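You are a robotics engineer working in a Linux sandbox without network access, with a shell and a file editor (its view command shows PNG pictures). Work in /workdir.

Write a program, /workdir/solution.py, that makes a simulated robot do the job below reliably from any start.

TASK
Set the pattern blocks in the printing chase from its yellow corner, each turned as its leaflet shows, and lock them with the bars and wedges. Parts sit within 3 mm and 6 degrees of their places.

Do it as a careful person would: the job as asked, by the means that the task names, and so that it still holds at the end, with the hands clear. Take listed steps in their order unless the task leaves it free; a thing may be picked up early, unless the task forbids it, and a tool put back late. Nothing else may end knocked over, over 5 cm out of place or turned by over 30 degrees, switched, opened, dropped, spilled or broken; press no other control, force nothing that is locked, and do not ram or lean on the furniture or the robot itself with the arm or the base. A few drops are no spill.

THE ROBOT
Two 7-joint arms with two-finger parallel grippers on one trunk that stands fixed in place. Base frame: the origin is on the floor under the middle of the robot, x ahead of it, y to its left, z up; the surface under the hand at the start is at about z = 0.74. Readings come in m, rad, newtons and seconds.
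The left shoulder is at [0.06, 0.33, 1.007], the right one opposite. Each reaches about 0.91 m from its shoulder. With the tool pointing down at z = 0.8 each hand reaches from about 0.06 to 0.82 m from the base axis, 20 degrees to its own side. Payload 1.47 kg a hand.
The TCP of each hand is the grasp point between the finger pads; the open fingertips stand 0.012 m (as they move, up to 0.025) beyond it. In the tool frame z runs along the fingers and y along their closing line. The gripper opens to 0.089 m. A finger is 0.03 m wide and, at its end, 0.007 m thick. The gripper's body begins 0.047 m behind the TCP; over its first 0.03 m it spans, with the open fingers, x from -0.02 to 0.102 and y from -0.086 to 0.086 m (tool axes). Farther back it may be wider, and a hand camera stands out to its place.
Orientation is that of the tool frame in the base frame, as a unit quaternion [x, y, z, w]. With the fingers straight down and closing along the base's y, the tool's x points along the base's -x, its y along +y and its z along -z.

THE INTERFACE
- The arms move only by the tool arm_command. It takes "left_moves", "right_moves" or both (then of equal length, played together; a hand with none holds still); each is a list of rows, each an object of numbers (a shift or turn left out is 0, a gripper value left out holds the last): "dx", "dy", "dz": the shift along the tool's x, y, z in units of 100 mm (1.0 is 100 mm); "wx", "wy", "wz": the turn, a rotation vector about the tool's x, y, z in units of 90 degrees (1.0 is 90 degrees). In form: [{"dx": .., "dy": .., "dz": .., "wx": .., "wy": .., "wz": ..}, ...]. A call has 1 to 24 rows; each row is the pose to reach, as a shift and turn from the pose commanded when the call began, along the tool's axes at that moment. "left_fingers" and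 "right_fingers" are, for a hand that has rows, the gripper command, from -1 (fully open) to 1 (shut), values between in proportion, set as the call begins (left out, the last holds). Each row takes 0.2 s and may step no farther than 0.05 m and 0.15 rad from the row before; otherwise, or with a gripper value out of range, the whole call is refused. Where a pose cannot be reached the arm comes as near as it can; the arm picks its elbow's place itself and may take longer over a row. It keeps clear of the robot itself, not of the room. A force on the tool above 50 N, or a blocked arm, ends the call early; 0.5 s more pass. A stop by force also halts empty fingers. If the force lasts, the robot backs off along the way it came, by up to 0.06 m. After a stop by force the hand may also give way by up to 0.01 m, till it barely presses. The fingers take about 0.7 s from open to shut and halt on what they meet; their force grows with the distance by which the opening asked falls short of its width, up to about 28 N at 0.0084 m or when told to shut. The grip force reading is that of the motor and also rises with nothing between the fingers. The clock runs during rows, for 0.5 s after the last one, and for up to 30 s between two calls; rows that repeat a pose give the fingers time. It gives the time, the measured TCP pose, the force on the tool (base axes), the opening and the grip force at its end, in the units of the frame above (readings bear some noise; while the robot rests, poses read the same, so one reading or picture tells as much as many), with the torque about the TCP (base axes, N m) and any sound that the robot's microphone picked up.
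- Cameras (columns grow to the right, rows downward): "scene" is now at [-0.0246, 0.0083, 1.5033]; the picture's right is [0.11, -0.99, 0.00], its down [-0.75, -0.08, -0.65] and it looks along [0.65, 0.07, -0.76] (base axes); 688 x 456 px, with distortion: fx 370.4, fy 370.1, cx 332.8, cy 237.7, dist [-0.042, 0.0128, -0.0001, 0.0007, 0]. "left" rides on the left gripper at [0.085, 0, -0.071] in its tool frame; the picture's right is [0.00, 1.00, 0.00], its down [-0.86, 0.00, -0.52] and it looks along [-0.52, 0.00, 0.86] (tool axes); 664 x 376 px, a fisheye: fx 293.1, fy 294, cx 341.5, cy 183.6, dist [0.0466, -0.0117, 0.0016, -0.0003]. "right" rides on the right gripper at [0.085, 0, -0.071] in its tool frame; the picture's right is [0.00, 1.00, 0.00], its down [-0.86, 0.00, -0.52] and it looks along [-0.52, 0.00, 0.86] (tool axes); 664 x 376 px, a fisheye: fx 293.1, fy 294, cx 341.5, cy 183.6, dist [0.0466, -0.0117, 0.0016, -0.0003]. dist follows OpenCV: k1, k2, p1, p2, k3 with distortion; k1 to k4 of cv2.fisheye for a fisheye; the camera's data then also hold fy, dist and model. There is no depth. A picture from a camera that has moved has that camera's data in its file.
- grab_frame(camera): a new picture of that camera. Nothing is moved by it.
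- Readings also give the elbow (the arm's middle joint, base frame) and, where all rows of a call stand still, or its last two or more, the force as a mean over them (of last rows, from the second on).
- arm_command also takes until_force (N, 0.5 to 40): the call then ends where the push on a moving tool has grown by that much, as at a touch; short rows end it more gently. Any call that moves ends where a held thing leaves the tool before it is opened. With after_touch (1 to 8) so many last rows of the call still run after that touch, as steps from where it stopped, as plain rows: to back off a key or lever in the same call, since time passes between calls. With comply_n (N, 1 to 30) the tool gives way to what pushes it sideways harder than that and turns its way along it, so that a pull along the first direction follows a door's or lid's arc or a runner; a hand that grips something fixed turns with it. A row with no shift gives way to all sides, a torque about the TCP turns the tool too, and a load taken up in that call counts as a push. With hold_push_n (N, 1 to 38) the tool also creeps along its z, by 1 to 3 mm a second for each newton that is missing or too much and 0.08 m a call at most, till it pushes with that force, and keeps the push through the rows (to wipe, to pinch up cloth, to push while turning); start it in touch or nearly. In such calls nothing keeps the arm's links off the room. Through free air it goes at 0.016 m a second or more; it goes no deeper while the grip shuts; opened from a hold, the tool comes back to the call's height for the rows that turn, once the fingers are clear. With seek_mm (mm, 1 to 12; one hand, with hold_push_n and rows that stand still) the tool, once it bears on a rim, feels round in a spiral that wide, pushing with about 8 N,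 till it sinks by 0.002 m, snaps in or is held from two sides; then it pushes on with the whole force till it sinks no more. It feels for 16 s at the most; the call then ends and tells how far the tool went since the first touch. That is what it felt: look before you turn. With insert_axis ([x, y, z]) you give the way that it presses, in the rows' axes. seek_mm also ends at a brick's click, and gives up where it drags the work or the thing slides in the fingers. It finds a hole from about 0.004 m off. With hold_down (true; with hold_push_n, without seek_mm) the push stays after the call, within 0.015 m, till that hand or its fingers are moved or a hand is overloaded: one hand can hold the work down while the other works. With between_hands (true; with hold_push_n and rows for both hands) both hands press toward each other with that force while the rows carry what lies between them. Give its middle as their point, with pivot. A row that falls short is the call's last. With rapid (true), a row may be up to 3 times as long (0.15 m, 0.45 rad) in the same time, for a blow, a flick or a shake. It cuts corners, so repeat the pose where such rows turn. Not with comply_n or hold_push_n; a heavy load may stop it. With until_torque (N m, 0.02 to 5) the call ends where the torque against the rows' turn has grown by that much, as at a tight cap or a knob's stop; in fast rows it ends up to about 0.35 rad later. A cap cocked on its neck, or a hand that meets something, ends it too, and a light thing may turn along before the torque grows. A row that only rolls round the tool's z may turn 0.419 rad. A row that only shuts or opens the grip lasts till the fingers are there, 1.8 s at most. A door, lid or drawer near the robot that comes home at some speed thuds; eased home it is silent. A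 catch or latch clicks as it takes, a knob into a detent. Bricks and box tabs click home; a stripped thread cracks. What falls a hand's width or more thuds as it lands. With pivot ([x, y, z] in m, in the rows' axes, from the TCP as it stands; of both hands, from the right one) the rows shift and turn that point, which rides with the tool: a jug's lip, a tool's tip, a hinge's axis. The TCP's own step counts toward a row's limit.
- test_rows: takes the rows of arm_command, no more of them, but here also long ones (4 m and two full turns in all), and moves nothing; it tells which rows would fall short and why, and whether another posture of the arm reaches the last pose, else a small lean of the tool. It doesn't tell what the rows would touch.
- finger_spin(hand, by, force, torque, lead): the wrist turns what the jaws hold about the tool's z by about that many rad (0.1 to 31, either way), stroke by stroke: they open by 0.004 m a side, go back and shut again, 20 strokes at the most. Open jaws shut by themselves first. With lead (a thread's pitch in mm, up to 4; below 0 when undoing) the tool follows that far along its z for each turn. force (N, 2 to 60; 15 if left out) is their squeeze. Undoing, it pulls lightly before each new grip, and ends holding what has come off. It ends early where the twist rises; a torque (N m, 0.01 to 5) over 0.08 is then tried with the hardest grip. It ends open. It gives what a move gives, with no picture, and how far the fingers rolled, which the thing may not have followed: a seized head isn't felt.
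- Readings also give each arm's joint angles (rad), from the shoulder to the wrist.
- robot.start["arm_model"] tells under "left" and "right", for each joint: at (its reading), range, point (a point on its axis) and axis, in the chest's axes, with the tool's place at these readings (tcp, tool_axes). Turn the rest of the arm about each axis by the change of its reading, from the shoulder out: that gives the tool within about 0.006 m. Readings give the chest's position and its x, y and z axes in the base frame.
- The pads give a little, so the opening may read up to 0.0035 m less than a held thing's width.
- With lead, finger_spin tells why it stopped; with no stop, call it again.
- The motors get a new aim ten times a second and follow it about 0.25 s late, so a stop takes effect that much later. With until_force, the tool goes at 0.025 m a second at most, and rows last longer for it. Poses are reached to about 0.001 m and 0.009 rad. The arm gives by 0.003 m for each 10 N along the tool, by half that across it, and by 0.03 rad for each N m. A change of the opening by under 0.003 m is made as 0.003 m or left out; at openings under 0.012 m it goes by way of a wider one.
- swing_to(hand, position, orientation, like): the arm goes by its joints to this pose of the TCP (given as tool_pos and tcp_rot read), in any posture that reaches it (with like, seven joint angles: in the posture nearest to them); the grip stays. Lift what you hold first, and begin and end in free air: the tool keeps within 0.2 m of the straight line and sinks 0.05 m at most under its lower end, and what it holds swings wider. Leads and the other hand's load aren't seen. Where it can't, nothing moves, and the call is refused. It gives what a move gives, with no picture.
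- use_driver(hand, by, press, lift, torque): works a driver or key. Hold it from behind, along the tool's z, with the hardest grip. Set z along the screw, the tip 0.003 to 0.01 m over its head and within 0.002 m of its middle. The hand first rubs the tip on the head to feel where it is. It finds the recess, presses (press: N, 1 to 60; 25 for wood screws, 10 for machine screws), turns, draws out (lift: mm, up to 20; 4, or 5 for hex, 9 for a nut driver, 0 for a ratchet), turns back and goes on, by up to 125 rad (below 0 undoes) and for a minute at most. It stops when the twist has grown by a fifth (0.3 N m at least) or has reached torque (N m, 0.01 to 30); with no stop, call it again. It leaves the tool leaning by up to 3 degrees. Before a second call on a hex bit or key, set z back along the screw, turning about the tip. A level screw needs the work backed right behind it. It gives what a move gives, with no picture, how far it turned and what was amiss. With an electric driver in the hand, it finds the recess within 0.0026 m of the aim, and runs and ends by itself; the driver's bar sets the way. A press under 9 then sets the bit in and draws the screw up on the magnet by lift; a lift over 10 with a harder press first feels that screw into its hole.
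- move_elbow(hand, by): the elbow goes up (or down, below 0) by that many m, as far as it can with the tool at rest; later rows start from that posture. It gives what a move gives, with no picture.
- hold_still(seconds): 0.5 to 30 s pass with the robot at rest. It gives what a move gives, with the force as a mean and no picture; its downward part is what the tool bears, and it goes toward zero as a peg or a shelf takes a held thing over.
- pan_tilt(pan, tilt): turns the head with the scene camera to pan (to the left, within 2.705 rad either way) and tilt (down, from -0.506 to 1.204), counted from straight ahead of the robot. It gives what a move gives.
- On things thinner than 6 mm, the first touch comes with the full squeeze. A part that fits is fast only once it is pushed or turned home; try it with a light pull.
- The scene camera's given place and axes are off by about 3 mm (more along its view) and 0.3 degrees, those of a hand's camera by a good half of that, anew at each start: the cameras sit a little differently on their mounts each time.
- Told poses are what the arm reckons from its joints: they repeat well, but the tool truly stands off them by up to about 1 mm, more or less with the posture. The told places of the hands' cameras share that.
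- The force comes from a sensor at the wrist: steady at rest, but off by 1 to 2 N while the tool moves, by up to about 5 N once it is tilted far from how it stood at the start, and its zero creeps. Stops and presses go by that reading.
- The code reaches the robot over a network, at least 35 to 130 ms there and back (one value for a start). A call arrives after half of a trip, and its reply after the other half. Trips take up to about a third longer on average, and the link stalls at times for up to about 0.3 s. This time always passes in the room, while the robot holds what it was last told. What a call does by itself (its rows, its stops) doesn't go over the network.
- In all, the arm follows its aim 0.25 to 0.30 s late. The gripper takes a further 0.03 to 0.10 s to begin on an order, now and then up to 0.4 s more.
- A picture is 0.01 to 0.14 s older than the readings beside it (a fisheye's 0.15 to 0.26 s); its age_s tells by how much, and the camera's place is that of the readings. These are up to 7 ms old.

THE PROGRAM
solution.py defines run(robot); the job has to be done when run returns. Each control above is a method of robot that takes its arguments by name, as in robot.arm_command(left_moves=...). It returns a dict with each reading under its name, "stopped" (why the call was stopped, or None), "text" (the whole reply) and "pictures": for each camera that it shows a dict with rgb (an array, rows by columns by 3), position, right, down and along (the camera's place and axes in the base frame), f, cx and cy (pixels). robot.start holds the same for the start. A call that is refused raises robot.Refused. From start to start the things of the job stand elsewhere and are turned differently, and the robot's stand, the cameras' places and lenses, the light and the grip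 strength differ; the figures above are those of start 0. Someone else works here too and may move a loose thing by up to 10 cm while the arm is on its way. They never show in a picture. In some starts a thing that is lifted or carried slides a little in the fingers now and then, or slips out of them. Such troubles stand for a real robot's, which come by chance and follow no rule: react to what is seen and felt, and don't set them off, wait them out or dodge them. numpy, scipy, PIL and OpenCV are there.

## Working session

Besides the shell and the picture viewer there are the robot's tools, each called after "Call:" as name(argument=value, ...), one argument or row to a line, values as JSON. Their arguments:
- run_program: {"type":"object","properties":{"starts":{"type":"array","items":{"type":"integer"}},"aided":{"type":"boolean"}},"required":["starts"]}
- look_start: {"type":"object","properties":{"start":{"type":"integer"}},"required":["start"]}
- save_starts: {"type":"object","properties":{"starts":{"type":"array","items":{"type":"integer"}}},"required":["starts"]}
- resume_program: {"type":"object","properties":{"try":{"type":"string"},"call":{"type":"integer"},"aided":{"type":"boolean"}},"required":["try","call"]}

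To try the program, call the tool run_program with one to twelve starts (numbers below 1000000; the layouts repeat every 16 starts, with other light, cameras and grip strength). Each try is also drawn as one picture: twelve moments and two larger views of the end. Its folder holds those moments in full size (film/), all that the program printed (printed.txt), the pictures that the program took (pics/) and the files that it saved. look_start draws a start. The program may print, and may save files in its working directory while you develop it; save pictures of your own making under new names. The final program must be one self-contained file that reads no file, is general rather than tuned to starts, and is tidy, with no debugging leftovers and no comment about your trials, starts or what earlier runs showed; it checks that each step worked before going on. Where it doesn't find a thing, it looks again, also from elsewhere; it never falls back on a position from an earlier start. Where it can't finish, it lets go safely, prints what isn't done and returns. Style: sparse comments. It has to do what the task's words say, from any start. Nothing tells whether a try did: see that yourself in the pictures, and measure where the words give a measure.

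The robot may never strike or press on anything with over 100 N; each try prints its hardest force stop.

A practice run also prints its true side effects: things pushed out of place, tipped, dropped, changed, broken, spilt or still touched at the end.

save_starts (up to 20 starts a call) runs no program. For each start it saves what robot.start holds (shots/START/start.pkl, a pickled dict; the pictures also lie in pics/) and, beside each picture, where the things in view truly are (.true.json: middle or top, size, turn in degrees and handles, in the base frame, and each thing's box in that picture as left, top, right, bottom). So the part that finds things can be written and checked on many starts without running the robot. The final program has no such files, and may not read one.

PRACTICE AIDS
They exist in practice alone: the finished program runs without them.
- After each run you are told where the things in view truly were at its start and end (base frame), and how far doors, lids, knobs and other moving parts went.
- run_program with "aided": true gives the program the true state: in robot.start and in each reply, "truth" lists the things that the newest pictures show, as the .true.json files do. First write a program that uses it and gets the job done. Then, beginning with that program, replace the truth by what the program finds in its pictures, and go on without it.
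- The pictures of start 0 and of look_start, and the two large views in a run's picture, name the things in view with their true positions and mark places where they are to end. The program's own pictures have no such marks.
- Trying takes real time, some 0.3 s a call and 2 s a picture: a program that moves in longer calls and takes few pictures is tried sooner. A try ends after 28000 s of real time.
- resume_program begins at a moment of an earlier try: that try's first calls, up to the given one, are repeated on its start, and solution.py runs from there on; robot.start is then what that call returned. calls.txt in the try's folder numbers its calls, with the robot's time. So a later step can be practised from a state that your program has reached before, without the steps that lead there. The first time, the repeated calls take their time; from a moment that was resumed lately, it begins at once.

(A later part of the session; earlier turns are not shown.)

```bash
cd /workdir && cat src/f_hand.py src/g_plan.py
```

```text
OPEN = 0.0888


def heading(tool):
    return np.arctan2(tool.R[0, 1], -tool.R[1, 1])


def apart(a, b):
    """Distance and angle between two poses."""
    return np.linalg.norm(a.p - b.p), Rotation.from_matrix(a.R.T @ b.R).magnitude()


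class Hand:
    """One arm with its gripper and camera. `aim` is the pose last commanded, `pose` the one read."""

    def __init__(self, robot, side):
        self.robot, self.side = robot, side
        self.sign = 1 if side == "left" else -1
        self.shoulder = np.array([0.06, 0.33 * self.sign, 1.007])
        self.home = Pose((0.45, 0.42 * self.sign, 0.98), tool_turn(0, 0.35))
        self.cast, self.mounts, self.cameras = None, [], []
        self.held = self.grip = self.width = None
        self.read(robot.start)
        self.aim, self.posture = self.pose, self.joints

    def call(self, control, **arguments):
        try:
            return getattr(self.robot, control)(**arguments)
        except self.robot.Refused as refusal:
            raise Trouble(f"the {self.side} arm refused: {refusal}")

    def read(self, reply):
        self.pose = Pose(reply[f"{self.side}_tool_pos"], Rotation.from_quat(reply[f"{self.side}_tcp_rot"]).as_matrix())
        self.opening = reply[f"{self.side}_opening"]
        self.joints = np.array(reply[f"{self.side}_joint angles"])

    def holds(self):
        """Whether the part that was picked up is still between the fingers."""
        if self.held and self.opening < self.width - 5 * MM:
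            self.held = None
        return self.held is not None

    def extent(self):
        """Points on the fingers and on what they hold, in the tool frame."""
        fingers = np.vstack([finger_points(0), finger_points(self.opening)])
        return Box(self.held, self.grip.inverse()).points(2) if self.held else fingers

    def bearing(self, tool):
        return np.arctan2(*(tool.p - self.shoulder)[1::-1])

    def twist(self, tool):
        return wrap(heading(tool) - self.bearing(tool))

    def slack(self, tool):
        """How far within the arm's reach a pose lies."""
        if abs(self.twist(tool)) > 2.7 or self.sign * tool.p[1] < -0.27:
            return -1.0
        way = self.shoulder - tool([0, 0, -0.247])
        along = way @ tool.R[:, 2]
        return 0.640 - np.hypot(np.sqrt(way @ way - along ** 2) - 0.076, along)

    def may_flip(self, tool):
        """Whether the tool points so far outward that the wrist would have to pass its straight position."""
        return tool.R[:, 2] @ spin(self.bearing(tool) * UP)[:, 0] > 0.72

    def swivel(self, a, b):
        """The turn from one pose to another by the way that the wrist can take."""
        return self.bearing(b) + self.twist(b) - self.bearing(a) - self.twist(a)

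    def between(self, a, b, shares):
        first, last = (spin(-heading(tool) * UP) @ tool.R for tool in (a, b))
        lean, turn = Rotation.from_matrix(first.T @ last).as_rotvec(), self.swivel(a, b)
        return [Pose(a.p + t * (b.p - a.p), spin((heading(a) + t * turn) * UP) @ first @ spin(t * lean))
                for t in shares]

    def unfold(self):
        """Swing to the waiting place, if possible in the posture that reaches the whole table."""
        swing = functools.partial(self.call, "swing_to", hand=self.side, position=self.home.p.tolist(),
                                  orientation=Rotation.from_matrix(self.home.R).as_quat().tolist())
        try:
            self.read(swing(like=[0, 0.1, 0, 1.8, 0, 1.0, 0]))
            self.posture = self.joints
        except Trouble:
            self.read(swing())
        self.aim = self.home

    def rows(self, poses):
        steps = [self.aim.inverse() * pose for pose in poses]
        values = [np.r_[step.p / 0.1, Rotation.from_matrix(step.R).as_rotvec() / (90 * DEG)].tolist() for step in steps]
        return {f"{self.side}_moves": [dict(zip(("dx", "dy", "dz", "wx", "wy", "wz"), row)) for row in values]}

    def falls_short(self, stops):
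        """The first of a series of poses that the arm would not get to, or None."""
        legs = [(pose, b) for a, b in zip([self.aim] + stops, stops)
                for pose in self.between(a, b, np.linspace(0, 1, int(abs(self.swivel(a, b))) + 2)[1:])][:24]
        verdict = self.call("test_rows", **self.rows([pose for pose, _ in legs]))["text"]
        row = re.search(r"fall short: rows? (\d+)", verdict)
        return legs[int(row[1]) - 1][1] if row else None

    def play(self, poses, opening=None, **options):
        """Go through poses, one each row; False where the arm was stopped."""
        for first in range(0, len(poses), 20):
            call, goal = self.rows(poses[first:first + 20]), poses[:first + 20][-1]
            if opening is not None and first == 0:
                call[f"{self.side}_fingers"] = float(np.clip(1 - 2 * opening / OPEN, -1, 1))
            reply = self.call("arm_command", **call, **options)
            self.read(reply)
            self.aim = goal
            if reply["stopped"] or "out of reach" in reply["text"]:
                self.aim = self.pose
                if reply["stopped"]:
                    return False
                distance, angle = apart(self.pose, goal)
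                if distance > 4 * MM or angle > 3 * DEG:
                    raise OutOfReach(f"the {self.side} hand could not reach")
        return True

    def move(self, *goals, opening=None, rest=0):
        """Move briskly through free air."""
        poses, last = [], self.aim
        for goal in goals:
            turn = self.swivel(last, goal)
            distance, lean = apart(last.turned(turn * UP), goal)
            size = max(distance / 0.04, np.hypot(turn, lean) / 0.135)
            t = np.linspace(0, 1, int(1.25 * size + np.sqrt(distance / 0.03)) + 2)[1:]
            poses += self.between(last, goal, t * (0.5 + 1.5 * t - t * t))
            last = goal
        if not self.play(poses + [last] * rest, opening):
            raise Trouble(f"the {self.side} hand was stopped on its way")
        self.aim = self.pose

    def feel(self, goal, guard, fine=4 * MM):
        """Move gently, the last stretch slowest, till the goal or a touch. Gives the distance left."""
        distance, angle = apart(self.aim, goal)
        marks = np.r_[np.arange(0, min(fine, distance), 1.3 * MM), np.arange(fine, distance, 4.5 * MM)]
        turns = np.linspace(1, 0, int(angle / (2 * DEG)) + 1, endpoint=False)
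        shares = np.union1d(1 - marks / max(distance, 1e-9), turns)
        if self.play(self.between(self.aim, goal, shares), until_force=guard):
            return 0.0
        return np.linalg.norm(goal.p - self.pose.p)

    def bear_down(self, force):
        """Press straight down with a force, then ease off till the fingers barely touch."""
        self.feel(self.aim.shifted(-0.025 * UP), force, fine=0.025)
        self.play([self.aim] * 2)

    def set_fingers(self, opening):
        self.play([self.aim] * 2, opening)

    def look(self):
        """A picture with the fingers masked; `view.tool` is the tool's pose in it."""
        picture = self.call("grab_frame", camera=self.side)["pictures"][self.side]
        if self.cast is None:
            self.cast = colour_cast(picture)
        view = View(picture, self.cast)
        self.cameras.append(self.pose.inverse() * view.pose)
        turn = Rotation.from_matrix([camera.R for camera in self.cameras]).mean().as_matrix()
        view.tool = view.pose * Pose(np.median([camera.p for camera in self.cameras], 0), turn).inverse()
        if self.opening > OPEN - MM and len(self.mounts) < 7:
            mount = mounting(view, view.tool, OPEN)
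            self.mounts += [mount.p] if mount else []
        view.pose = view.pose * Pose(np.median(self.mounts, 0) if self.mounts else (0, 0, 0))
        for body in finger_bodies(self.opening):
            view.seen[view.outline(view.tool(body), 1)] = 0
        return view


TOUCH = 3 * MM
TILTS = np.array([20, 30, 10, 0, 38]) * DEG
ALONG_ROW, DOWN_COLUMN = np.array([1.0, 0, 0]), np.array([0, -1.0, 0])

Grip = namedtuple("Grip", "pose width merit")
Step = namedtuple("Step", "pose guard leeway")
Plan = namedtuple("Plan", "score hand part grip place slot")


@functools.cache
def grips(kind):
    """Ways to hold a part by its top, as poses of the tool in the part's frame."""
    depths = {"bar": (5.5, 4), "wedge": (7.5, 5.5)}.get(kind, (11, 8))
    found, width = [], SIZE[kind][1]
    for yaw, tilt, depth in itertools.product(np.arange(0, 360, 90 if kind in BLOCKS else 180) * DEG, TILTS, depths):
        turn, forward = tool_turn(yaw, tilt), spin(yaw * UP)[:, 0]
        points = finger_points(width) @ turn.T
        rise = body_height(kind) - depth * MM - points[:, 2].min()
        low = points[points[:, 2] + rise < SIZE[kind][2]] @ forward
        for bias in (0, -2.5, 2.5) if kind in BLOCKS else (0,):
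            pose = Pose(rise * UP + forward * (bias * MM - (low.min() + low.max()) / 2), turn)
            ideal = 20 * DEG if kind in BLOCKS else 10 * DEG
            found.append(Grip(pose, width, -1.5 * abs(tilt - ideal) - 0.5 * (depth != depths[0]) - 0.02 * abs(bias)))
    return found


def odd_grips(part):
    """Ways to hold a part that lies anyhow: for each turn of the tool, a list of grips."""
    body, solid = np.array([*part.size[:2], body_height(part.kind)]), Solid(part.kind)
    middle = part.pose * Pose(UP * body[2] / 2)
    pad = np.array([(x, 0, -z) for x in np.arange(-13.5, 14, 3) for z in np.arange(1.5, 20, 3)]) * MM
    for axis, sign, tilt in itertools.product(range(3), (1, -1), np.arange(-30, 61, 15) * DEG):
        closing, width, found = sign * part.pose.R[:, axis], body[axis], []
        if width > 0.05 or abs(closing[2]) > 0.75:
            continue
        frame = np.stack([unit(np.cross(closing, UP)), closing, approach(closing)], 1)
        turn = frame @ tool_turn(0, tilt)
        for ahead, over in itertools.product(np.linspace(-0.22, 0.22, 5) * body[0], np.arange(-3, 14, 4) * MM):
            tip = Pose(middle.p + frame @ [ahead, 0, over], turn)
            touch = middle.inverse()(tip(pad + [0, width / 2 - MM, 0]))
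            bite = (touch @ solid.normals.T < solid.depths).all(1).sum()
            if bite >= 8:
                tool = tip * Pose(-UP * fingertip(width))
                merit = min(bite, 28) / 14 - abs(ahead) / body[0] - 2 * abs(closing[2]) - 0.5 * abs(tilt - 15 * DEG)
                found.append(Grip(part.pose.inverse() * tool, width, merit))
        yield found


def approach(closing):
    """The most nearly upright way along which fingers that close this way can come and go."""
    return unit(UP - closing * closing[2])


def resting_turns(kind):
    """How a part may be laid on the table. A bar let go near its balance tips onto its foot."""
    return FACES_UP[:3] + [spin([side * 40 * DEG, 0, 0]) for side in (1, -1)] if kind == "bar" else FACES_UP


def closing_axis(place, grip):
    """The chase's axis along which the fingers close, and the other one; both lead away from the yellow corner."""
    return (ALONG_ROW, DOWN_COLUMN) if abs((place * grip).R[0, 1]) > 0.7 else (DOWN_COLUMN, ALONG_ROW)


def block_route(slot, grip):
    """Down a finger's room away from the next block, then sideways up to the other neighbour."""
    side, edge = closing_axis(slot.pose, grip)
    beside_block = slot.across if side is ALONG_ROW else slot.down
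    start = slot.pose.shifted(side * (17 * MM if beside_block else 3 * MM) + edge * 3 * MM + 0.7 * MM * UP)
    if slot.across == slot.down == 3:
        over = (CHASE_TOP - CHASE_FLOOR + MM) * UP
        touch = start.shifted(over - 4.2 * MM * edge)
        return [Step(start.shifted(over), 4, 2 * MM), Step(touch, 2.5, 4 * MM), Step(touch.shifted(-over), 5, 6 * MM)]
    touch = start.shifted(-4.2 * MM * edge)
    steps = [Step(start, 4, 6 * MM), Step(touch, 2.5, 5 * MM)]
    return steps + [Step(touch.shifted(-4.2 * MM * side), 2.5, 5 * MM)] * (not beside_block)


def outward(slot):
    """The way from the blocks to a bar's or wedge's place."""
    return ALONG_ROW if slot.pose.p[0] > 0 else DOWN_COLUMN


def dip_route(slot, place, grip):
    """Sideways up to the neighbour, one end down into the recess, along to its end; a wedge then goes down level."""
    length, width, _ = SIZE[slot.kind]
    sink, gap, floor, ease = np.array((6, 3.5, 27.5, 1.2) if slot.kind == "bar" else (3.5, 2.5, 23.5, 0.3)) * MM
    ahead, out, wall = place.R[:, 0] * np.sign(grip.R[0, 0]), outward(slot), CHASE_TOP - CHASE_FLOOR

    def lowest(pose, least):
        """The pose raised by at least so much, and so that the fingers stay over the neighbour."""
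        return pose.shifted(UP * max(least, place.p[2] + floor - (pose * grip)(finger_points(width))[:, 2].min()))

    tipped = place.turned(np.cross(UP, ahead) * np.arcsin((sink + 3 * MM) / length), place.p + ahead * length / 2)
    high, dipped = (lowest(tipped, z) for z in (wall + 2 * MM, wall - sink))
    side, last = (ease - TOUCH) * out, dipped if slot.kind == "bar" else lowest(place, MM)
    return [Step(high.shifted(3.5 * MM * out - gap * ahead), 4, 1.5 * MM),
            Step(high.shifted(-TOUCH * out - gap * ahead), 2.5, TOUCH + 3 * MM),
            Step(dipped.shifted(side - gap * ahead), 5, 1.5 * MM),
            Step(dipped.shifted(side + TOUCH * ahead), 2.5, gap + TOUCH),
            Step(last.shifted(side + (TOUCH + 1.2 * MM) * ahead), 7, 3 * MM)]


class Planner:
    """Chooses hands, grips and paths. `snags` are tool poses at which something has gone wrong."""

    def __init__(self, bench, hands):
        self.bench, self.hands, self.snags = bench, hands, []

    def route(self, kind, place, slot, grip):
        """The steps that bring a part to a place: a slot's, in the chase's frame, or a free one on the table."""
        if slot is None:
            return [Step(place.shifted(-MM * UP), 3, 5 * MM)]
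        steps = block_route(slot, grip) if kind in BLOCKS else dip_route(slot, place, grip)
        return [step._replace(pose=self.bench.chase * step.pose) for step in steps]

    def leaflet_room(self, tool, opening, held=None):
        points = [hand_points(opening), finger_points(opening)[::7]] + [held] * (held is not None)
        return clearance(tool(np.vstack(points)), [self.bench.leaflet])

    def body_room(self, tool, opening, boxes):
        """The room round the gripper's body where it leans far over."""
        points = tool(filled(hand_points(opening)))
        low = points[points[:, 2] < max(0.83, points[:, 2].min() + MM)]
        return min(clearance(low, boxes), low[:, 2].min() - TABLE, self.leaflet_room(tool, opening))

    def ease(self, hand, tools):
        """Merit of a hand for these poses, or None where one is out of its reach."""
        slack = min(hand.slack(tool) for tool in tools)
        if slack < 0:
            return None
        snags = sum(hand is other and distance < 0.04 and angle < 14 * DEG
                    for other, snag in self.snags for distance, angle in [min(apart(snag, tool) for tool in tools)])
        return min(slack, 0.03) / 0.04 - snags

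    def effort(self, hand, tool):
        return np.linalg.norm(tool.p - hand.aim.p) + 0.15 * abs(hand.swivel(hand.aim, tool))

    def pick_room(self, part, grip):
        """The most room that the fingers can have for a pick, with the opening for it."""
        tool, boxes = part.pose * grip.pose, self.bench.rims() + self.bench.others(part)
        if self.leaflet_room(tool, OPEN) < 6 * MM:
            return -1.0, 0.0
        shut, rooms = clearance(tool(finger_points(grip.width)), boxes), []
        for spare in (9 * MM, 6.5 * MM, 4.5 * MM):
            opened = clearance(tool(finger_points(grip.width + spare)), boxes)
            rooms.append((min(spare / 2 - 0.5 * MM, shut, opened), grip.width + spare))
        return max(rooms)

    def place_room(self, kind, steps, slot, grip):
        """The room that the fingers have along a route, and the tool's poses."""
        width, tools = SIZE[kind][1], [step.pose * grip for step in steps]
        others = self.bench.others()
        if slot is not None and kind not in BLOCKS:
            others = [other for other in others if not self.bench.in_chase(other.pose.p)]
        boxes = others + (self.bench.rims() if kind in BLOCKS else [])
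        opened = width + 5 * MM
        room = min(clearance(tool(finger_points(opening)), boxes) for tool in tools for opening in (width, opened))
        room = min(room, self.leaflet_room(tools[0], opened) - 6 * MM)
        return room, tools + [self.over(kind, steps[0].pose, grip)]

    def over(self, kind, pose, grip):
        """The tool's pose with a part raised from a pose to carrying height."""
        return (pose * grip).shifted(UP * (self.bench.carry - Box(kind, pose).bottom))

    def stops(self, plan):
        """The poses that the tool passes in a plan."""
        kind, grip = plan.part.kind, plan.grip.pose
        steps = self.route(kind, plan.place, plan.slot, grip)
        first, last = self.over(kind, plan.part.pose, grip), self.over(kind, steps[0].pose, grip)
        return (self.path(plan.hand, plan.hand.aim, first) + [plan.part.pose * grip, first]
                + self.path(plan.hand, first, last) + [steps[-1].pose * grip])

    def placings(self, kind, places, slot=None):
        """For each grip and hand the best place, as {(grip's index, hand): (merit, place)}."""
        best = {}
        for (index, grip), place in itertools.product(enumerate(grips(kind)), places):
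            steps = self.route(kind, place, slot, grip.pose)
            if max(hand.slack(steps[0].pose * grip.pose) for hand in self.hands) < 0:
                continue
            room, tools = self.place_room(kind, steps, slot, grip.pose)
            for hand in self.hands if room > 0.3 * MM else ():
                ease = self.ease(hand, tools)
                if ease is not None:
                    merit = ease + min(room, 2.5 * MM) / (2.5 * MM) + grip.merit
                    if (index, hand) not in best or merit > best[index, hand][0]:
                        best[index, hand] = merit, place
        return best

    def transfer(self, parts, placings, slot=None):
        """The best plan that takes one of the parts to one of the placings, or None."""
        plans = []
        for part in parts:
            rooms = {}
            for (index, hand), (merit, place) in placings.items():
                grip = grips(part.kind)[index]
                tool = part.pose * grip.pose
                above = self.over(part.kind, part.pose, grip.pose)
                ease = self.ease(hand, [tool, above])
                if ease is None:
                    continue
                if index not in rooms:
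                    rooms[index] = self.pick_room(part, grip)[0]
                if rooms[index] > 0.5 * MM:
                    end = (place if slot is None else self.bench.chase * place) * grip.pose
                    effort = self.effort(hand, above) + 0.1 * abs(hand.swivel(tool, end))
                    score = merit + ease + min(rooms[index], 3 * MM) / (2 * MM) - effort
                    plans.append(Plan(score, hand, part, grip, place, slot))
        return max(plans, key=lambda plan: plan.score, default=None)

    def free_spot(self, kind, part=None):
        """The free place on the table that lies nearest to both shoulders' middle reach."""
        boxes, radius = self.bench.rims() + self.bench.others(part), SIZE[kind][0] / 2 + 0.012
        ring = radius * np.array([(np.cos(t), np.sin(t), 0) for t in np.arange(16) * np.pi / 8])
        disc = np.vstack([ring, ring / 2, [(0, 0, 0)]]) + 8 * MM * UP
        spots = [np.array([x, y, TABLE]) for x in np.arange(0.35, 0.56, 0.02) for y in np.arange(-0.3, 0.31, 0.02)]
        for spot in sorted(spots, key=lambda spot: np.hypot(spot[0] - 0.45, 0.6 * spot[1])):
            if self.bench.on_table(spot, radius + 0.02) and clearance(spot + disc, boxes) >= 0.02:
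                return spot
        raise Trouble("there is no free place on the table")

    def spots(self, kind):
        spot = self.free_spot(kind)
        return [Pose.flat(*spot, yaw) for yaw in np.arange(0, 360, 45) * DEG]

    def plan(self, slot, parts):
        """A plan to fill a slot with one of the parts, or one that sets it down for a better grip."""
        places = [slot.pose] + [slot.pose.turned(np.pi * UP)] * (slot.kind not in BLOCKS)
        placings = self.placings(slot.kind, places, slot)
        if not placings:
            raise Trouble(f"no hand can reach the place of the {slot.name}")
        direct = self.transfer(parts, placings, slot)
        if direct is not None and direct.score > 1.5:
            return direct
        onward = [(self.transfer([Box(slot.kind, spot)], placings, slot), spot) for spot in self.spots(slot.kind)]
        onward = sorted([(plan.score, spot) for plan, spot in onward if plan], key=lambda pair: -pair[0])
        good = [spot for score, spot in onward if score > onward[0][0] - 0.4]
        detour = self.transfer(parts, self.placings(slot.kind, good)) if good else None
        if direct is not None and (detour is None or direct.score > min(detour.score, onward[0][0]) - 1.2):
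            return direct
        return detour

    def clearing(self, parts):
        """A plan that moves one of these upright parts to a free place, or None."""
        plans = [self.transfer([part], self.placings(part.kind, self.spots(part.kind))) for part in parts]
        return max(filter(None, plans), key=lambda plan: plan.score, default=None)

    def odd_room(self, part, grip):
        """The most room that the fingers can have for picking a fallen part, with the opening for it."""
        tool, boxes = part.pose * grip.pose, self.bench.floors() + self.bench.rims() + self.bench.others(part)
        lifts = np.outer([0, 0.012, 0.024], approach(tool.R[:, 1]))[:, None]
        rooms = []
        for spare in (14 * MM, 9 * MM, 6 * MM):
            points = (tool(finger_points(grip.width + spare)) + lifts).reshape(-1, 3)
            room = min(clearance(points, boxes), points[:, 2].min() - part.bottom)
            rooms.append((min(spare / 2 - MM, room), grip.width + spare))
            if room >= spare / 2 - MM:
                break
        return max(rooms)

    def righting(self, part):
        """A plan that lays a fallen part on a free place, turned as far toward upright as the wrist allows."""
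        kind, boxes = part.kind, self.bench.rims() + self.bench.others(part)
        spot, plans = self.free_spot(kind, part), []
        for family in odd_grips(part):
            picks = []
            for grip in family:
                tool = part.pose * grip.pose
                if max(hand.slack(tool) for hand in self.hands) > 0:
                    room, opening = self.odd_room(part, grip)
                    if room > 0.5 * MM and self.body_room(tool, opening, boxes) > 6 * MM:
                        picks.append((grip.merit + min(room, 5 * MM) / (2 * MM), grip))
            for turn in resting_turns(kind):
                rest = resting(kind, turn)
                fit = [(merit, grip) for merit, grip in picks
                       if (rest * grip.pose)(finger_points(grip.width + 8 * MM))[:, 2].min() > 1.5 * MM]
                if fit:
                    merit, grip = max(fit, key=lambda pick: pick[0])
                    tool = rest * grip.pose
                    if tool.lean > 112 * DEG and tool.R[2, 0] > -0.6:
                        merit += 6 * turn[2, 2] - 20 * Box(kind, rest).centre[2]
                        plans += self.layings(part, grip, rest, spot, merit, boxes)
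        return max(plans, key=lambda plan: plan.score, default=None)

    def layings(self, part, grip, rest, spot, merit, boxes):
        """Plans for laying a part on a spot, each with another turn about the upright."""
        start = part.pose * grip.pose
        for yaw in np.arange(0, 360, 45) * DEG:
            place = Pose.flat(*spot, yaw) * rest
            end = place * grip.pose
            tools = [start, end] + [self.over(part.kind, pose, grip.pose) for pose in (part.pose, place)]
            for hand in self.hands:
                ease = self.ease(hand, tools)
                if ease is None or hand.may_flip(start) or hand.may_flip(end):
                    continue
                if self.body_room(end, grip.width + 8 * MM, boxes) > 10 * MM:
                    facing = abs(place.R[:, 2] @ spin(hand.bearing(end) * UP)[:, 0])
                    strain = 0.3 * (abs(hand.twist(start)) + abs(hand.twist(end))) + self.effort(hand, start)
                    yield Plan(merit + ease + 0.7 * facing - strain, hand, part, grip, place, None)

    def stance(self, place_tool, ideal_tilt, yaws):
        """The best hand and poses for work with shut fingers; `place_tool` offers poses for a turn of the tool."""
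        options = []
        for yaw, tilt in itertools.product(yaws, TILTS):
            for tools, merit in place_tool(tool_turn(yaw, tilt)):
                if self.leaflet_room(tools[0], 0) > 6 * MM:
                    for hand in self.hands:
                        ease = self.ease(hand, tools + [tools[0].shifted(0.04 * UP)])
                        if ease is not None:
                            cost = abs(tilt - ideal_tilt) + 3 * self.effort(hand, tools[0])
                            options.append((merit + ease - cost, hand, tools))
        if not options:
            raise Trouble("no hand can get at the part")
        return max(options, key=lambda option: option[0])[1:]

    def push(self, part, way, distance):
        """A hand with the first and last poses of its tool for pushing a part with the back of its shut fingers."""
        boxes, sideways = self.bench.rims() + self.bench.others(part), np.cross(UP, way)
        back = part.pose.p + way * (((part.points(2) - part.pose.p) @ way).min())

        def place_tool(turn):
            points = finger_points(0) @ turn.T
            boss = np.abs(points @ way) > 8 * MM
            rise = part.size[2] + 1.5 * MM - points[boss, 2].min()
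            low = points[points[:, 2] + rise < part.size[2]] @ sideways
            for bias in np.array([0, -3, 3, -8, 8]) * MM:
                start = Pose(back + rise * UP - 10 * MM * way + sideways * (bias - (low.min() + low.max()) / 2), turn)
                end = start.shifted(way * (distance + 5 * MM))
                room = min(clearance(tool(finger_points(0)), boxes) for tool in (start, end))
                if room > 0.3 * MM:
                    yield [start, end], min(room, 3 * MM) / (3 * MM) - 30 * abs(bias)

        return self.stance(place_tool, 20 * DEG, np.arctan2(way[1], way[0]) + np.array([90, -90]) * DEG)

    def press(self, top, yaw):
        """A hand and the pose in which its shut fingers touch a point from above."""
        def place_tool(turn):
            points = finger_points(0) @ turn.T
            yield [Pose(top - points[points[:, 2] < points[:, 2].min() + 0.2 * MM].mean(0), turn)], 0.0

        hand, (tool,) = self.stance(place_tool, 0.0, yaw + np.array([0, np.pi]))
        return hand, tool

    def vantage(self, hand, point, height):
        """A pose from which a hand's camera looks down on a point, or as near to it as the hand can get."""
        tool = Pose((point[0] - 0.04, point[1], height), tool_turn(0, 0.5))
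        inward = unit(([0.35, 0.2 * hand.sign, height] - tool.p) + 1e-6)
        for _ in range(60):
            if hand.slack(tool) > 0.015 and self.leaflet_room(tool, OPEN) > 0.019:
                break
            tool = tool.shifted(0.01 * inward)
        return tool

    def path(self, hand, start, goal):
        """Waypoints to a goal that keep within reach and away from the leaflet."""
        def worst(tools):
            return min(min(self.leaflet_room(tool, OPEN, hand.extent()) - 6 * MM, hand.slack(tool)) for tool in tools)

        options, bound = [], min(0, worst([start, goal])) - MM
        for pull in (0, 0.03, 0.07, 0.12, 0.2):
            vias = [tool.shifted(pull * unit((hand.shoulder - tool.p) * [1, 0.5, 0])) for tool in (start, goal)]
            stops = [start, *vias, goal] if pull else [start, goal]
            room = worst([tool for a, b in zip(stops, stops[1:]) for tool in hand.between(a, b, np.linspace(0, 1, 9))])
            if room >= bound:
                return stops[1:]
            options.append((room, stops[1:]))
        return max(options, key=lambda option: option[0])[1]
```

```bash
cd /workdir && cat src/h_job.py
```

```text
SIDES = np.array([(-0.06, 0, 0), (0, 0.06, 0), (0.06, 0, 0), (0, -0.06, 0)])
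PATIENCE = 14


def raised(tool, points, height):
    """The tool's pose shifted so that the lowest of its points stands at a height."""
    return tool.shifted(UP * (height - tool(points)[:, 2].min()))


class Job:
    """The work itself. `leads` are places at which things may lie otherwise than is thought."""

    def __init__(self, robot):
        self.robot, self.slots = robot, forme()
        self.hands = [Hand(robot, side) for side in ("left", "right")]
        self.bench = self.planner = None
        self.active, self.leads = self.hands[0], []
        self.hindrance = Trouble("the work makes no headway")

    # Getting about

    def rise(self, hand):
        """Go straight up till the fingers and their load are over everything."""
        clear = raised(hand.aim, hand.extent(), self.bench.carry)
        if clear.p[2] > hand.aim.p[2] + 0.008:
            hand.move(clear)

    def park(self, hand):
        """Go to the waiting place, and back into the usual posture if the arm has strayed from it."""
        if apart(hand.aim, hand.home)[0] > 0.01:
            self.rise(hand)
            with contextlib.suppress(OutOfReach):
                hand.move(*self.planner.path(hand, hand.aim, hand.home), opening=None if hand.held else OPEN)
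            if hand.aim.p[2] < 0.9:
                hand.move(hand.aim.shifted(0.06 * (UP + unit(hand.shoulder - hand.aim.p))))
            if apart(hand.aim, hand.home)[0] > 0.01 or np.abs(hand.joints - hand.posture).max() > 0.25:
                hand.unfold()

    def engage(self, hand):
        """Take the other hand out of this one's way."""
        self.park(self.hands[hand is self.hands[0]])
        self.active = hand

    def travel(self, hand, *goals, opening=None, rest=0):
        self.engage(hand)
        self.rise(hand)
        hand.move(*self.planner.path(hand, hand.aim, goals[0]), *goals[1:], opening=opening, rest=rest)

    # Looking

    def look_down(self, point, height, hand=None):
        hand = hand or self.hands[int(point[1] < 0)]
        with contextlib.suppress(OutOfReach):
            self.travel(hand, self.planner.vantage(hand, point, height), opening=OPEN, rest=2)
        return hand.look()

    def read_scene(self):
        """The table as the head's camera shows it, from the first direction in which all is found."""
        for pan, tilt in ((0, 0.85), (0.2, 0.7), (-0.2, 1.0), (0, 0.6)):
            self.robot.pan_tilt(pan=pan, tilt=tilt)
            self.robot.hold_still(seconds=0.5)
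            picture = self.robot.grab_frame(camera="scene")["pictures"]["scene"]
            try:
                return Bench(View(picture, colour_cast(picture)))
            except Trouble as trouble:
                last = trouble
        raise last

    def measure_chase(self):
        """Better a rough place of the chase with a hand's camera."""
        for hand in sorted(self.hands, key=lambda hand: -hand.sign * self.bench.chase.p[1]):
            if self.bench.sight_chase(self.look_down(self.bench.chase.p + [-0.03, 0.02, 0], 0.93, hand), spread=0.02):
                return
        raise Trouble("the chase cannot be made out")

    def find_chase_again(self):
        for hand in self.hands:
            self.park(hand)
        self.bench.move_chase(self.read_scene().chase)
        self.measure_chase()

    def survey(self):
        for hand in self.hands:
            hand.unfold()
        bench = self.bench = self.read_scene()
        self.planner = Planner(bench, self.hands)
        rough = bench.chase
        self.measure_chase()
        bench.shift_surroundings((bench.chase.p - rough.p) * [1, 1, 0])
        for tray in sorted(bench.trays, key=lambda tray: -tray.p[1] * rough.p[1]):
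            for ahead, out in ((-0.07, 0.03), (0.05, 0), (0.04, 0.1)):
                view = self.look_down(tray.p + [ahead, out * np.sign(tray.p[1]), 0], 0.93)
                bench.sight_trays(view)
                bench.sight_parts(view)
        self.account(bench.trays[0].p)

    def glance(self, place):
        self.bench.sight_parts(self.look_down(place, 0.93))

    def examine(self, place):
        """Look at a place from four sides and make out the parts there, however they lie."""
        bench, hand = self.bench, self.hands[int(place[1] < 0)]
        views = [self.look_down(place + side, 0.87, hand) for side in SIDES]
        if bench.in_chase(place) and not any([bench.sight_chase(view) for view in views]):
            self.find_chase_again()
        earlier = list(bench.parts)
        bench.fallen = [part for part in bench.fallen if level_distance(part.centre, place) > 0.1]
        for view in views:
            bench.sight_parts(view)
        search = Search(views, place, bench, earlier)
        for part in bench.loose(bench.seated + [slot for slot in self.slots if slot.kind == "bar"]):
            moved = not any(old.kind == part.kind and apart(part.pose, old.pose)[0] < 3 * MM for old in earlier)
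            if level_distance(part.centre, place) < (0.15 if moved else 0.03):
                bench.parts.remove(part)
                found, score = search.find(part.kind, part.centre, 0.025)
                if score > 1 and not bench.upright(found):
                    bench.fallen.append(found)
                elif score > 1 or bench.borne_out(part, views):
                    bench.parts.append(part)
        while bench.missing():
            found, score = max((search.find(kind, place, 0.13) for kind in bench.missing()), key=lambda pair: pair[1])
            if score < 1:
                break
            bench.fallen.append(found)

    def account(self, place):
        """Look about, nearest places first, till no part is missing."""
        spots = [np.array([x, y, TABLE]) for x in (0.41, 0.58, 0.75) for y in np.arange(-0.51, 0.52, 0.17)]
        spots = [spot for spot in spots if self.bench.on_table(spot, -0.05)]
        spots.sort(key=lambda spot: level_distance(spot, place))
        for look, where in [(self.glance, place), *itertools.product((self.glance, self.examine), spots)]:
            if self.bench.missing() and not self.bench.fallen:
                look(where)

    def inspect(self, hand):
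        """Look at the chase from where a hand has worked."""
        self.travel(hand, raised(hand.aim, finger_points(0), CARRY + 0.03), opening=OPEN, rest=3)
        view = hand.look()
        self.bench.sight_chase(view)
        self.bench.sight_parts(view)

    # Moving parts

    def reachable(self, make_plan, *arguments):
        """A plan that the arm itself reckons it can follow, or None."""
        for _ in range(8):
            plan = make_plan(*arguments)
            if plan is None:
                break
            self.engage(plan.hand)
            short = plan.hand.falls_short(self.planner.stops(plan))
            if short is None:
                break
            self.planner.snags.append((plan.hand, short))
        return plan

    def grasp(self, hand, part, grip, opening, tolerance):
        """Go down to a part from over it and shut the fingers on it."""
        tool = part.pose * grip.pose
        way = approach(tool.R[:, 1])
        lift = (part.points(2) @ way).max() + 10 * MM - (tool(finger_points(opening)) @ way).min()
        hand.move(tool.shifted(lift * way), opening=opening, rest=1)
        if hand.feel(tool, 4, fine=0) > 1.5 * MM + tolerance / 5:
            self.planner.snags.append((hand, tool))
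            raise Trouble(f"the fingers met something beside a {part.kind}")
        hand.set_fingers(0)
        if not -tolerance < hand.opening - grip.width < tolerance + 1.5 * MM:
            self.planner.snags.append((hand, tool))
            hand.set_fingers(max(opening, hand.opening + 5 * MM))
            raise Trouble(f"the fingers missed a {part.kind}")
        hand.held, hand.grip, hand.width = part.kind, grip.pose, hand.opening

    def take(self, plan):
        """Pick an upright part up, after a last look at it."""
        hand, grip, bench = plan.hand, plan.grip, self.bench
        self.travel(hand, self.planner.over(plan.part.kind, plan.part.pose, grip.pose), opening=OPEN, rest=2)
        part = same_part(plan.part, bench.sight_parts(hand.look()))
        room, opening = self.planner.pick_room(part, grip) if part else (0, 0)
        if room < 0.3 * MM:
            if plan.part in bench.parts:
                self.planner.snags.append((hand, hand.aim))
            raise Trouble(f"a {plan.part.kind} does not lie as it did")
        self.grasp(hand, part, grip, opening, 1.2 * MM)
        bench.parts.remove(part)

    def check_held(self, hand):
        if not hand.holds():
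            raise Trouble("a part slipped out of the fingers")

    def lay(self, hand, place, slot, extra_height):
        """Carry the held part over its place, see how it sits in the fingers, and feel it home."""
        kind, bench, planner = hand.held, self.bench, self.planner
        first = planner.route(kind, place, slot, hand.grip)[0].pose
        self.travel(hand, planner.over(kind, first, hand.grip).shifted(extra_height * UP), rest=2)
        self.check_held(hand)
        view = hand.look()
        grip = find_grip(view, kind, hand.grip)
        if grip is None and slot is not None:
            raise Trouble(f"the {kind} in the fingers cannot be made out")
        grip = hand.grip = grip or hand.grip
        if slot is not None and not bench.sight_chase(view, [Box(kind, view.tool * grip.inverse())]):
            raise Trouble("the chase cannot be made out")
        steps = planner.route(kind, place, slot, grip)
        if slot is not None and planner.place_room(kind, steps, slot, grip)[0] < -1.5 * MM:
            raise Trouble(f"the {kind} has slid too far in the fingers")
        hand.move(raised(steps[0].pose * grip, hand.extent(), SKIM))
        offset = np.zeros(3)
        for step in steps:
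            goal = (step.pose * grip).shifted(offset)
            short = hand.feel(goal, step.guard)
            self.check_held(hand)
            if short > step.leeway:
                raise Trouble(f"the {kind} met something on its way")
            offset += hand.aim.p - goal.p

    def put(self, hand, place, slot):
        """Lay the held part in a place, at the second try if need be, and let go of it."""
        for extra_height in (0, 0.03):
            with contextlib.suppress(Trouble):
                self.lay(hand, place, slot, extra_height)
                break
            self.check_held(hand)
        else:
            self.planner.snags.append((hand, hand.aim))
            raise Trouble(f"the {hand.held} does not go into its place")
        pose = hand.aim * hand.grip.inverse()
        self.bench.parts.append(Box(hand.held, Pose.flat(*pose.p[:2], self.bench.floor_under(pose.p), pose.yaw)))
        self.let_go(hand, 5 * MM)

    def let_go(self, hand, spare):
        hand.set_fingers(hand.width + spare)
        hand.held = None
        if abs(hand.aim.R[2, 1]) > 0.2:
            hand.feel(hand.aim.shifted(0.035 * approach(hand.aim.R[:, 1])), 8, fine=0)
        self.rise(hand)

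    def lower(self, hand, tool):
        """Let the held part down by feel and leave it there."""
        self.travel(hand, raised(tool, hand.extent(), self.bench.carry))
        self.check_held(hand)
        hand.move(raised(tool, hand.extent(), TABLE + 0.025))
        hand.feel(tool.shifted(-6 * MM * UP), 3, fine=10 * MM)
        self.let_go(hand, 8 * MM)

    def clear_away(self, parts):
        """Set one of these upright parts on the free table; False where none can be gripped."""
        plan = self.reachable(self.planner.clearing, parts)
        if plan is not None:
            self.take(plan)
            self.put(plan.hand, plan.place, None)
        return plan is not None

    def make_room(self, parts):
        """Move away a loose part that stands close to one of these."""
        others = [other for other in self.bench.loose(self.bench.seated) if other not in parts]
        near = [other for other in others if any(part.distance(other.points()).min() < 0.02 for part in parts)]
        if not self.clear_away(near):
            raise Trouble("the fingers have no room for a grip", parts[0].centre if parts else None)

    def stand_up(self, parts):
        """One move that brings a fallen or awkward part nearer to standing upright on the free table."""
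        plan = next(filter(None, (self.reachable(self.planner.righting, part) for part in parts)), None)
        if plan is None:
            return self.make_room(parts)
        hand, part, grip = plan.hand, plan.part, plan.grip
        opening = self.planner.odd_room(part, grip)[1]
        self.travel(hand, self.planner.over(part.kind, part.pose, grip.pose), opening=opening)
        self.grasp(hand, part, grip, opening, 11 * MM)
        self.leads += [part.centre] * bool(self.bench.missing())
        self.bench.forget(part)
        self.lower(hand, plan.place * grip.pose)
        self.leads.insert(0, Box(part.kind, plan.place).centre)
        self.park(hand)

    # Setting the forme

    def hover(self, hand, tool, height):
        """Bring the shut fingers to a height over a pose."""
        self.travel(hand, *[raised(tool, finger_points(0), z) for z in (self.bench.carry, height)], opening=0, rest=1)

    def push(self, part, way, distance):
        """Slide a part along with the back of the shut fingers."""
        hand, (start, end) = self.planner.push(part, way, distance)
        self.hover(hand, start, SKIM)
        if hand.feel(start, 4, fine=0) > 3 * MM:
            raise Trouble(f"the fingers met something behind a {part.kind}")
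        short = hand.feel(end, 3)
        part.pose = part.pose.shifted(way * np.clip(distance + 2 * MM - short, 0, distance))
        hand.move(hand.aim.shifted(-4.5 * MM * way))
        self.rise(hand)

    def press(self, top, yaw, force=0):
        """Press on a point with the shut fingers. Gives how far over that point they came to rest."""
        hand, tool = self.planner.press(top, yaw)
        self.hover(hand, tool, SKIM + 4 * MM)
        hand.feel(tool.shifted(-4 * MM * UP), 4, fine=10 * MM)
        if force and hand.pose.p[2] - tool.p[2] < 9 * MM:
            hand.bear_down(force)
        height = hand.pose.p[2] - tool.p[2]
        self.rise(hand)
        return height

    def placed(self, slot):
        part = self.bench.occupant(slot)
        if part is None:
            raise Trouble(f"the {slot.name} is not in its place")
        return part

    def lag(self, slot):
        """The longer distance that a block has yet to go toward the yellow corner, with the chase's axis for it."""
        shift = np.r_[self.bench.offset(slot, self.placed(slot))[0], 0]
        return max(((shift @ axis, axis) for axis in (ALONG_ROW, DOWN_COLUMN)), key=lambda lag: lag[0])

    def push_line(self, slot, distance, axis):
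        """Push a block home, by way of the last one in its line."""
        line = [other for other in self.bench.seated + [slot]
                if np.linalg.norm(np.cross(other.pose.p - slot.pose.p, axis)) < MM]
        last = max(line, key=lambda other: other.pose.p @ axis)
        self.push(self.placed(last), -self.bench.chase.R @ axis, distance)

    def seat_block(self, slot):
        for attempt in range(4):
            distance, axis = self.lag(slot)
            if distance > (1.6 + 0.3 * attempt) * MM:
                self.push_line(slot, distance, axis)
            elif attempt:
                return
            self.inspect(self.active)
        raise Trouble(f"the {slot.name} does not close up")

    def uncock(self, part):
        """Feel which end of a bar or wedge rests on the rim, and push it off."""
        along = part.pose.R[:, 0]
        ends = [self.press(part.top + side * 0.3 * part.size[0] * along, part.pose.yaw) for side in (1, -1)]
        way, height = along * np.sign(ends[1] - ends[0]), max(ends) + np.ptp(ends) / 3
        self.push(Box(part.kind, part.pose.shifted(height * UP - 4 * MM * way)), way, 9 * MM)

    def seat_lock(self, slot):
        """See that a bar or wedge is down, close the bar up to the blocks, press the wedge home."""
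        self.inspect(self.active)
        part, force = self.placed(slot), 30 if slot.kind == "wedge" else 0
        if self.press(part.top, part.pose.yaw, force) > 2 * MM:
            self.uncock(part)
            if self.press(part.top, part.pose.yaw, force) > 2 * MM:
                raise Trouble(f"the {slot.name} does not go down")
        if slot.kind == "bar":
            lag = self.bench.offset(slot, part)[0] @ outward(slot)[:2]
            self.push(part, -self.bench.chase.R @ outward(slot), max(lag, 0) + MM)
        self.inspect(self.active)

    def fill(self, slot):
        """Bring a part to a place and seat it, or take a step toward that."""
        bench = self.bench
        if bench.occupant(slot) is None:
            parts = [part for part in bench.loose(bench.seated) if part.kind == slot.kind]
            if not parts:
                raise Trouble(f"no {slot.kind} is to be found")
            plan = self.reachable(self.planner.plan, slot, parts)
            if plan is None:
                self.glance(parts[0].centre)
                return self.stand_up([part for part in bench.loose(bench.seated) if part.kind == slot.kind])
            self.take(plan)
            self.put(plan.hand, plan.place, plan.slot)
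            if plan.slot is None:
                return
        elif not bench.in_chase(self.active.aim.p):
            self.look_down(bench.occupant(slot).centre, 0.87)
        (self.seat_block if slot.kind in BLOCKS else self.seat_lock)(slot)
        bench.seated.append(slot)

    def step(self):
        """Do the next thing: stand a fallen part up, clear the chase of a stray one, close up, or fill a place."""
        bench = self.bench
        bench.carry = CARRY + 0.035 * bool(bench.fallen or bench.missing())
        if bench.fallen:
            return self.stand_up([max(bench.fallen, key=lambda part: part.centre[2])])
        if all(slot.kind in BLOCKS for slot in bench.seated):
            bench.seated = [slot for slot in bench.seated if bench.occupant(slot) and self.lag(slot)[0] < 3 * MM]
        begun = list(itertools.takewhile(lambda slot: slot in bench.seated or bench.occupant(slot), self.slots))
        strays = [part for part in bench.loose(begun + bench.seated) if any(map(bench.in_chase, part.points()))]
        if strays:
            return self.clear_away(strays) or self.stand_up(strays)
        self.fill(self.unfilled()[0])

    def unfilled(self):
        return [slot for slot in self.slots if self.bench is None or slot not in self.bench.seated]

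    def empty(self, hand):
        """Lay what a hand still holds on the free table."""
        def comfort(place):
            tool = place * hand.grip
            return (self.planner.ease(hand, [tool]) or -9) - 0.3 * abs(hand.twist(tool))

        turn = nearest_face(hand.aim * hand.grip.inverse())
        place = max((spot * resting(hand.held, turn) for spot in self.planner.spots(hand.held)), key=comfort)
        self.leads.append(place.p)
        self.lower(hand, place * hand.grip)

    def recover(self):
        """Empty the hand, and find out how things lie now."""
        hand, self.bench.carry = self.active, CARRY + 0.035
        hand.play([hand.aim] * 2)
        if hand.holds():
            self.empty(hand)
        first = self.leads[0]
        while self.leads:
            place = self.leads[0]
            self.examine(place)
            self.leads = [lead for lead in self.leads if level_distance(lead, place) > 0.04]
        self.account(first)

    def check_forme(self):
        """Look the finished forme over; only the parts that are seen within the limits count as seated."""
        bench, good = self.bench, set()
        for side in [np.zeros(3), *SIDES]:
            if len(good) == len(self.slots):
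                break
            view = self.look_down(bench.chase.p + side, 0.89, self.active)
            bench.sight_chase(view)
            sure = bench.sight_parts(view)
            good |= {slot for slot in self.slots if bench.occupant(slot) in sure and bench.within_limits(slot)}
        bench.seated = [slot for slot in self.slots if slot in good]

    def advance(self):
        """Take one step; where it goes wrong, note the place to look into."""
        try:
            if self.leads:
                self.recover()
            self.step()
        except Trouble as trouble:
            self.hindrance = trouble
            self.leads.append(self.active.aim([0, 0, 0.02]) if trouble.place is None else trouble.place)
            if isinstance(trouble, OutOfReach):
                self.planner.snags.append((self.active, self.active.aim))
                with contextlib.suppress(Trouble):
                    self.park(self.active)

    def work(self):
        try:
            self.survey()
        except Trouble:
            self.survey()
        most = tries = 0
        while self.unfilled():
            if len(self.bench.seated) > most:
                most, tries = len(self.bench.seated), 0
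            if tries > PATIENCE:
                raise self.hindrance
            tries += 1
            self.advance()
        self.check_forme()

    def let_go_all(self):
        for hand in self.hands:
            if hand.holds():
                self.empty(hand)

    def withdraw(self):
        if self.planner is not None:
            for hand in (self.active, *self.hands):
                self.park(hand)


def run(robot):
    job = Job(robot)
    for stage in (job.work, job.let_go_all, job.withdraw):
        try:
            stage()
        except Exception as trouble:
            print("Stopped:", trouble)
    for slot in job.unfilled():
        print(f"Not done: the {slot.name} is not seen to be in its place")
```

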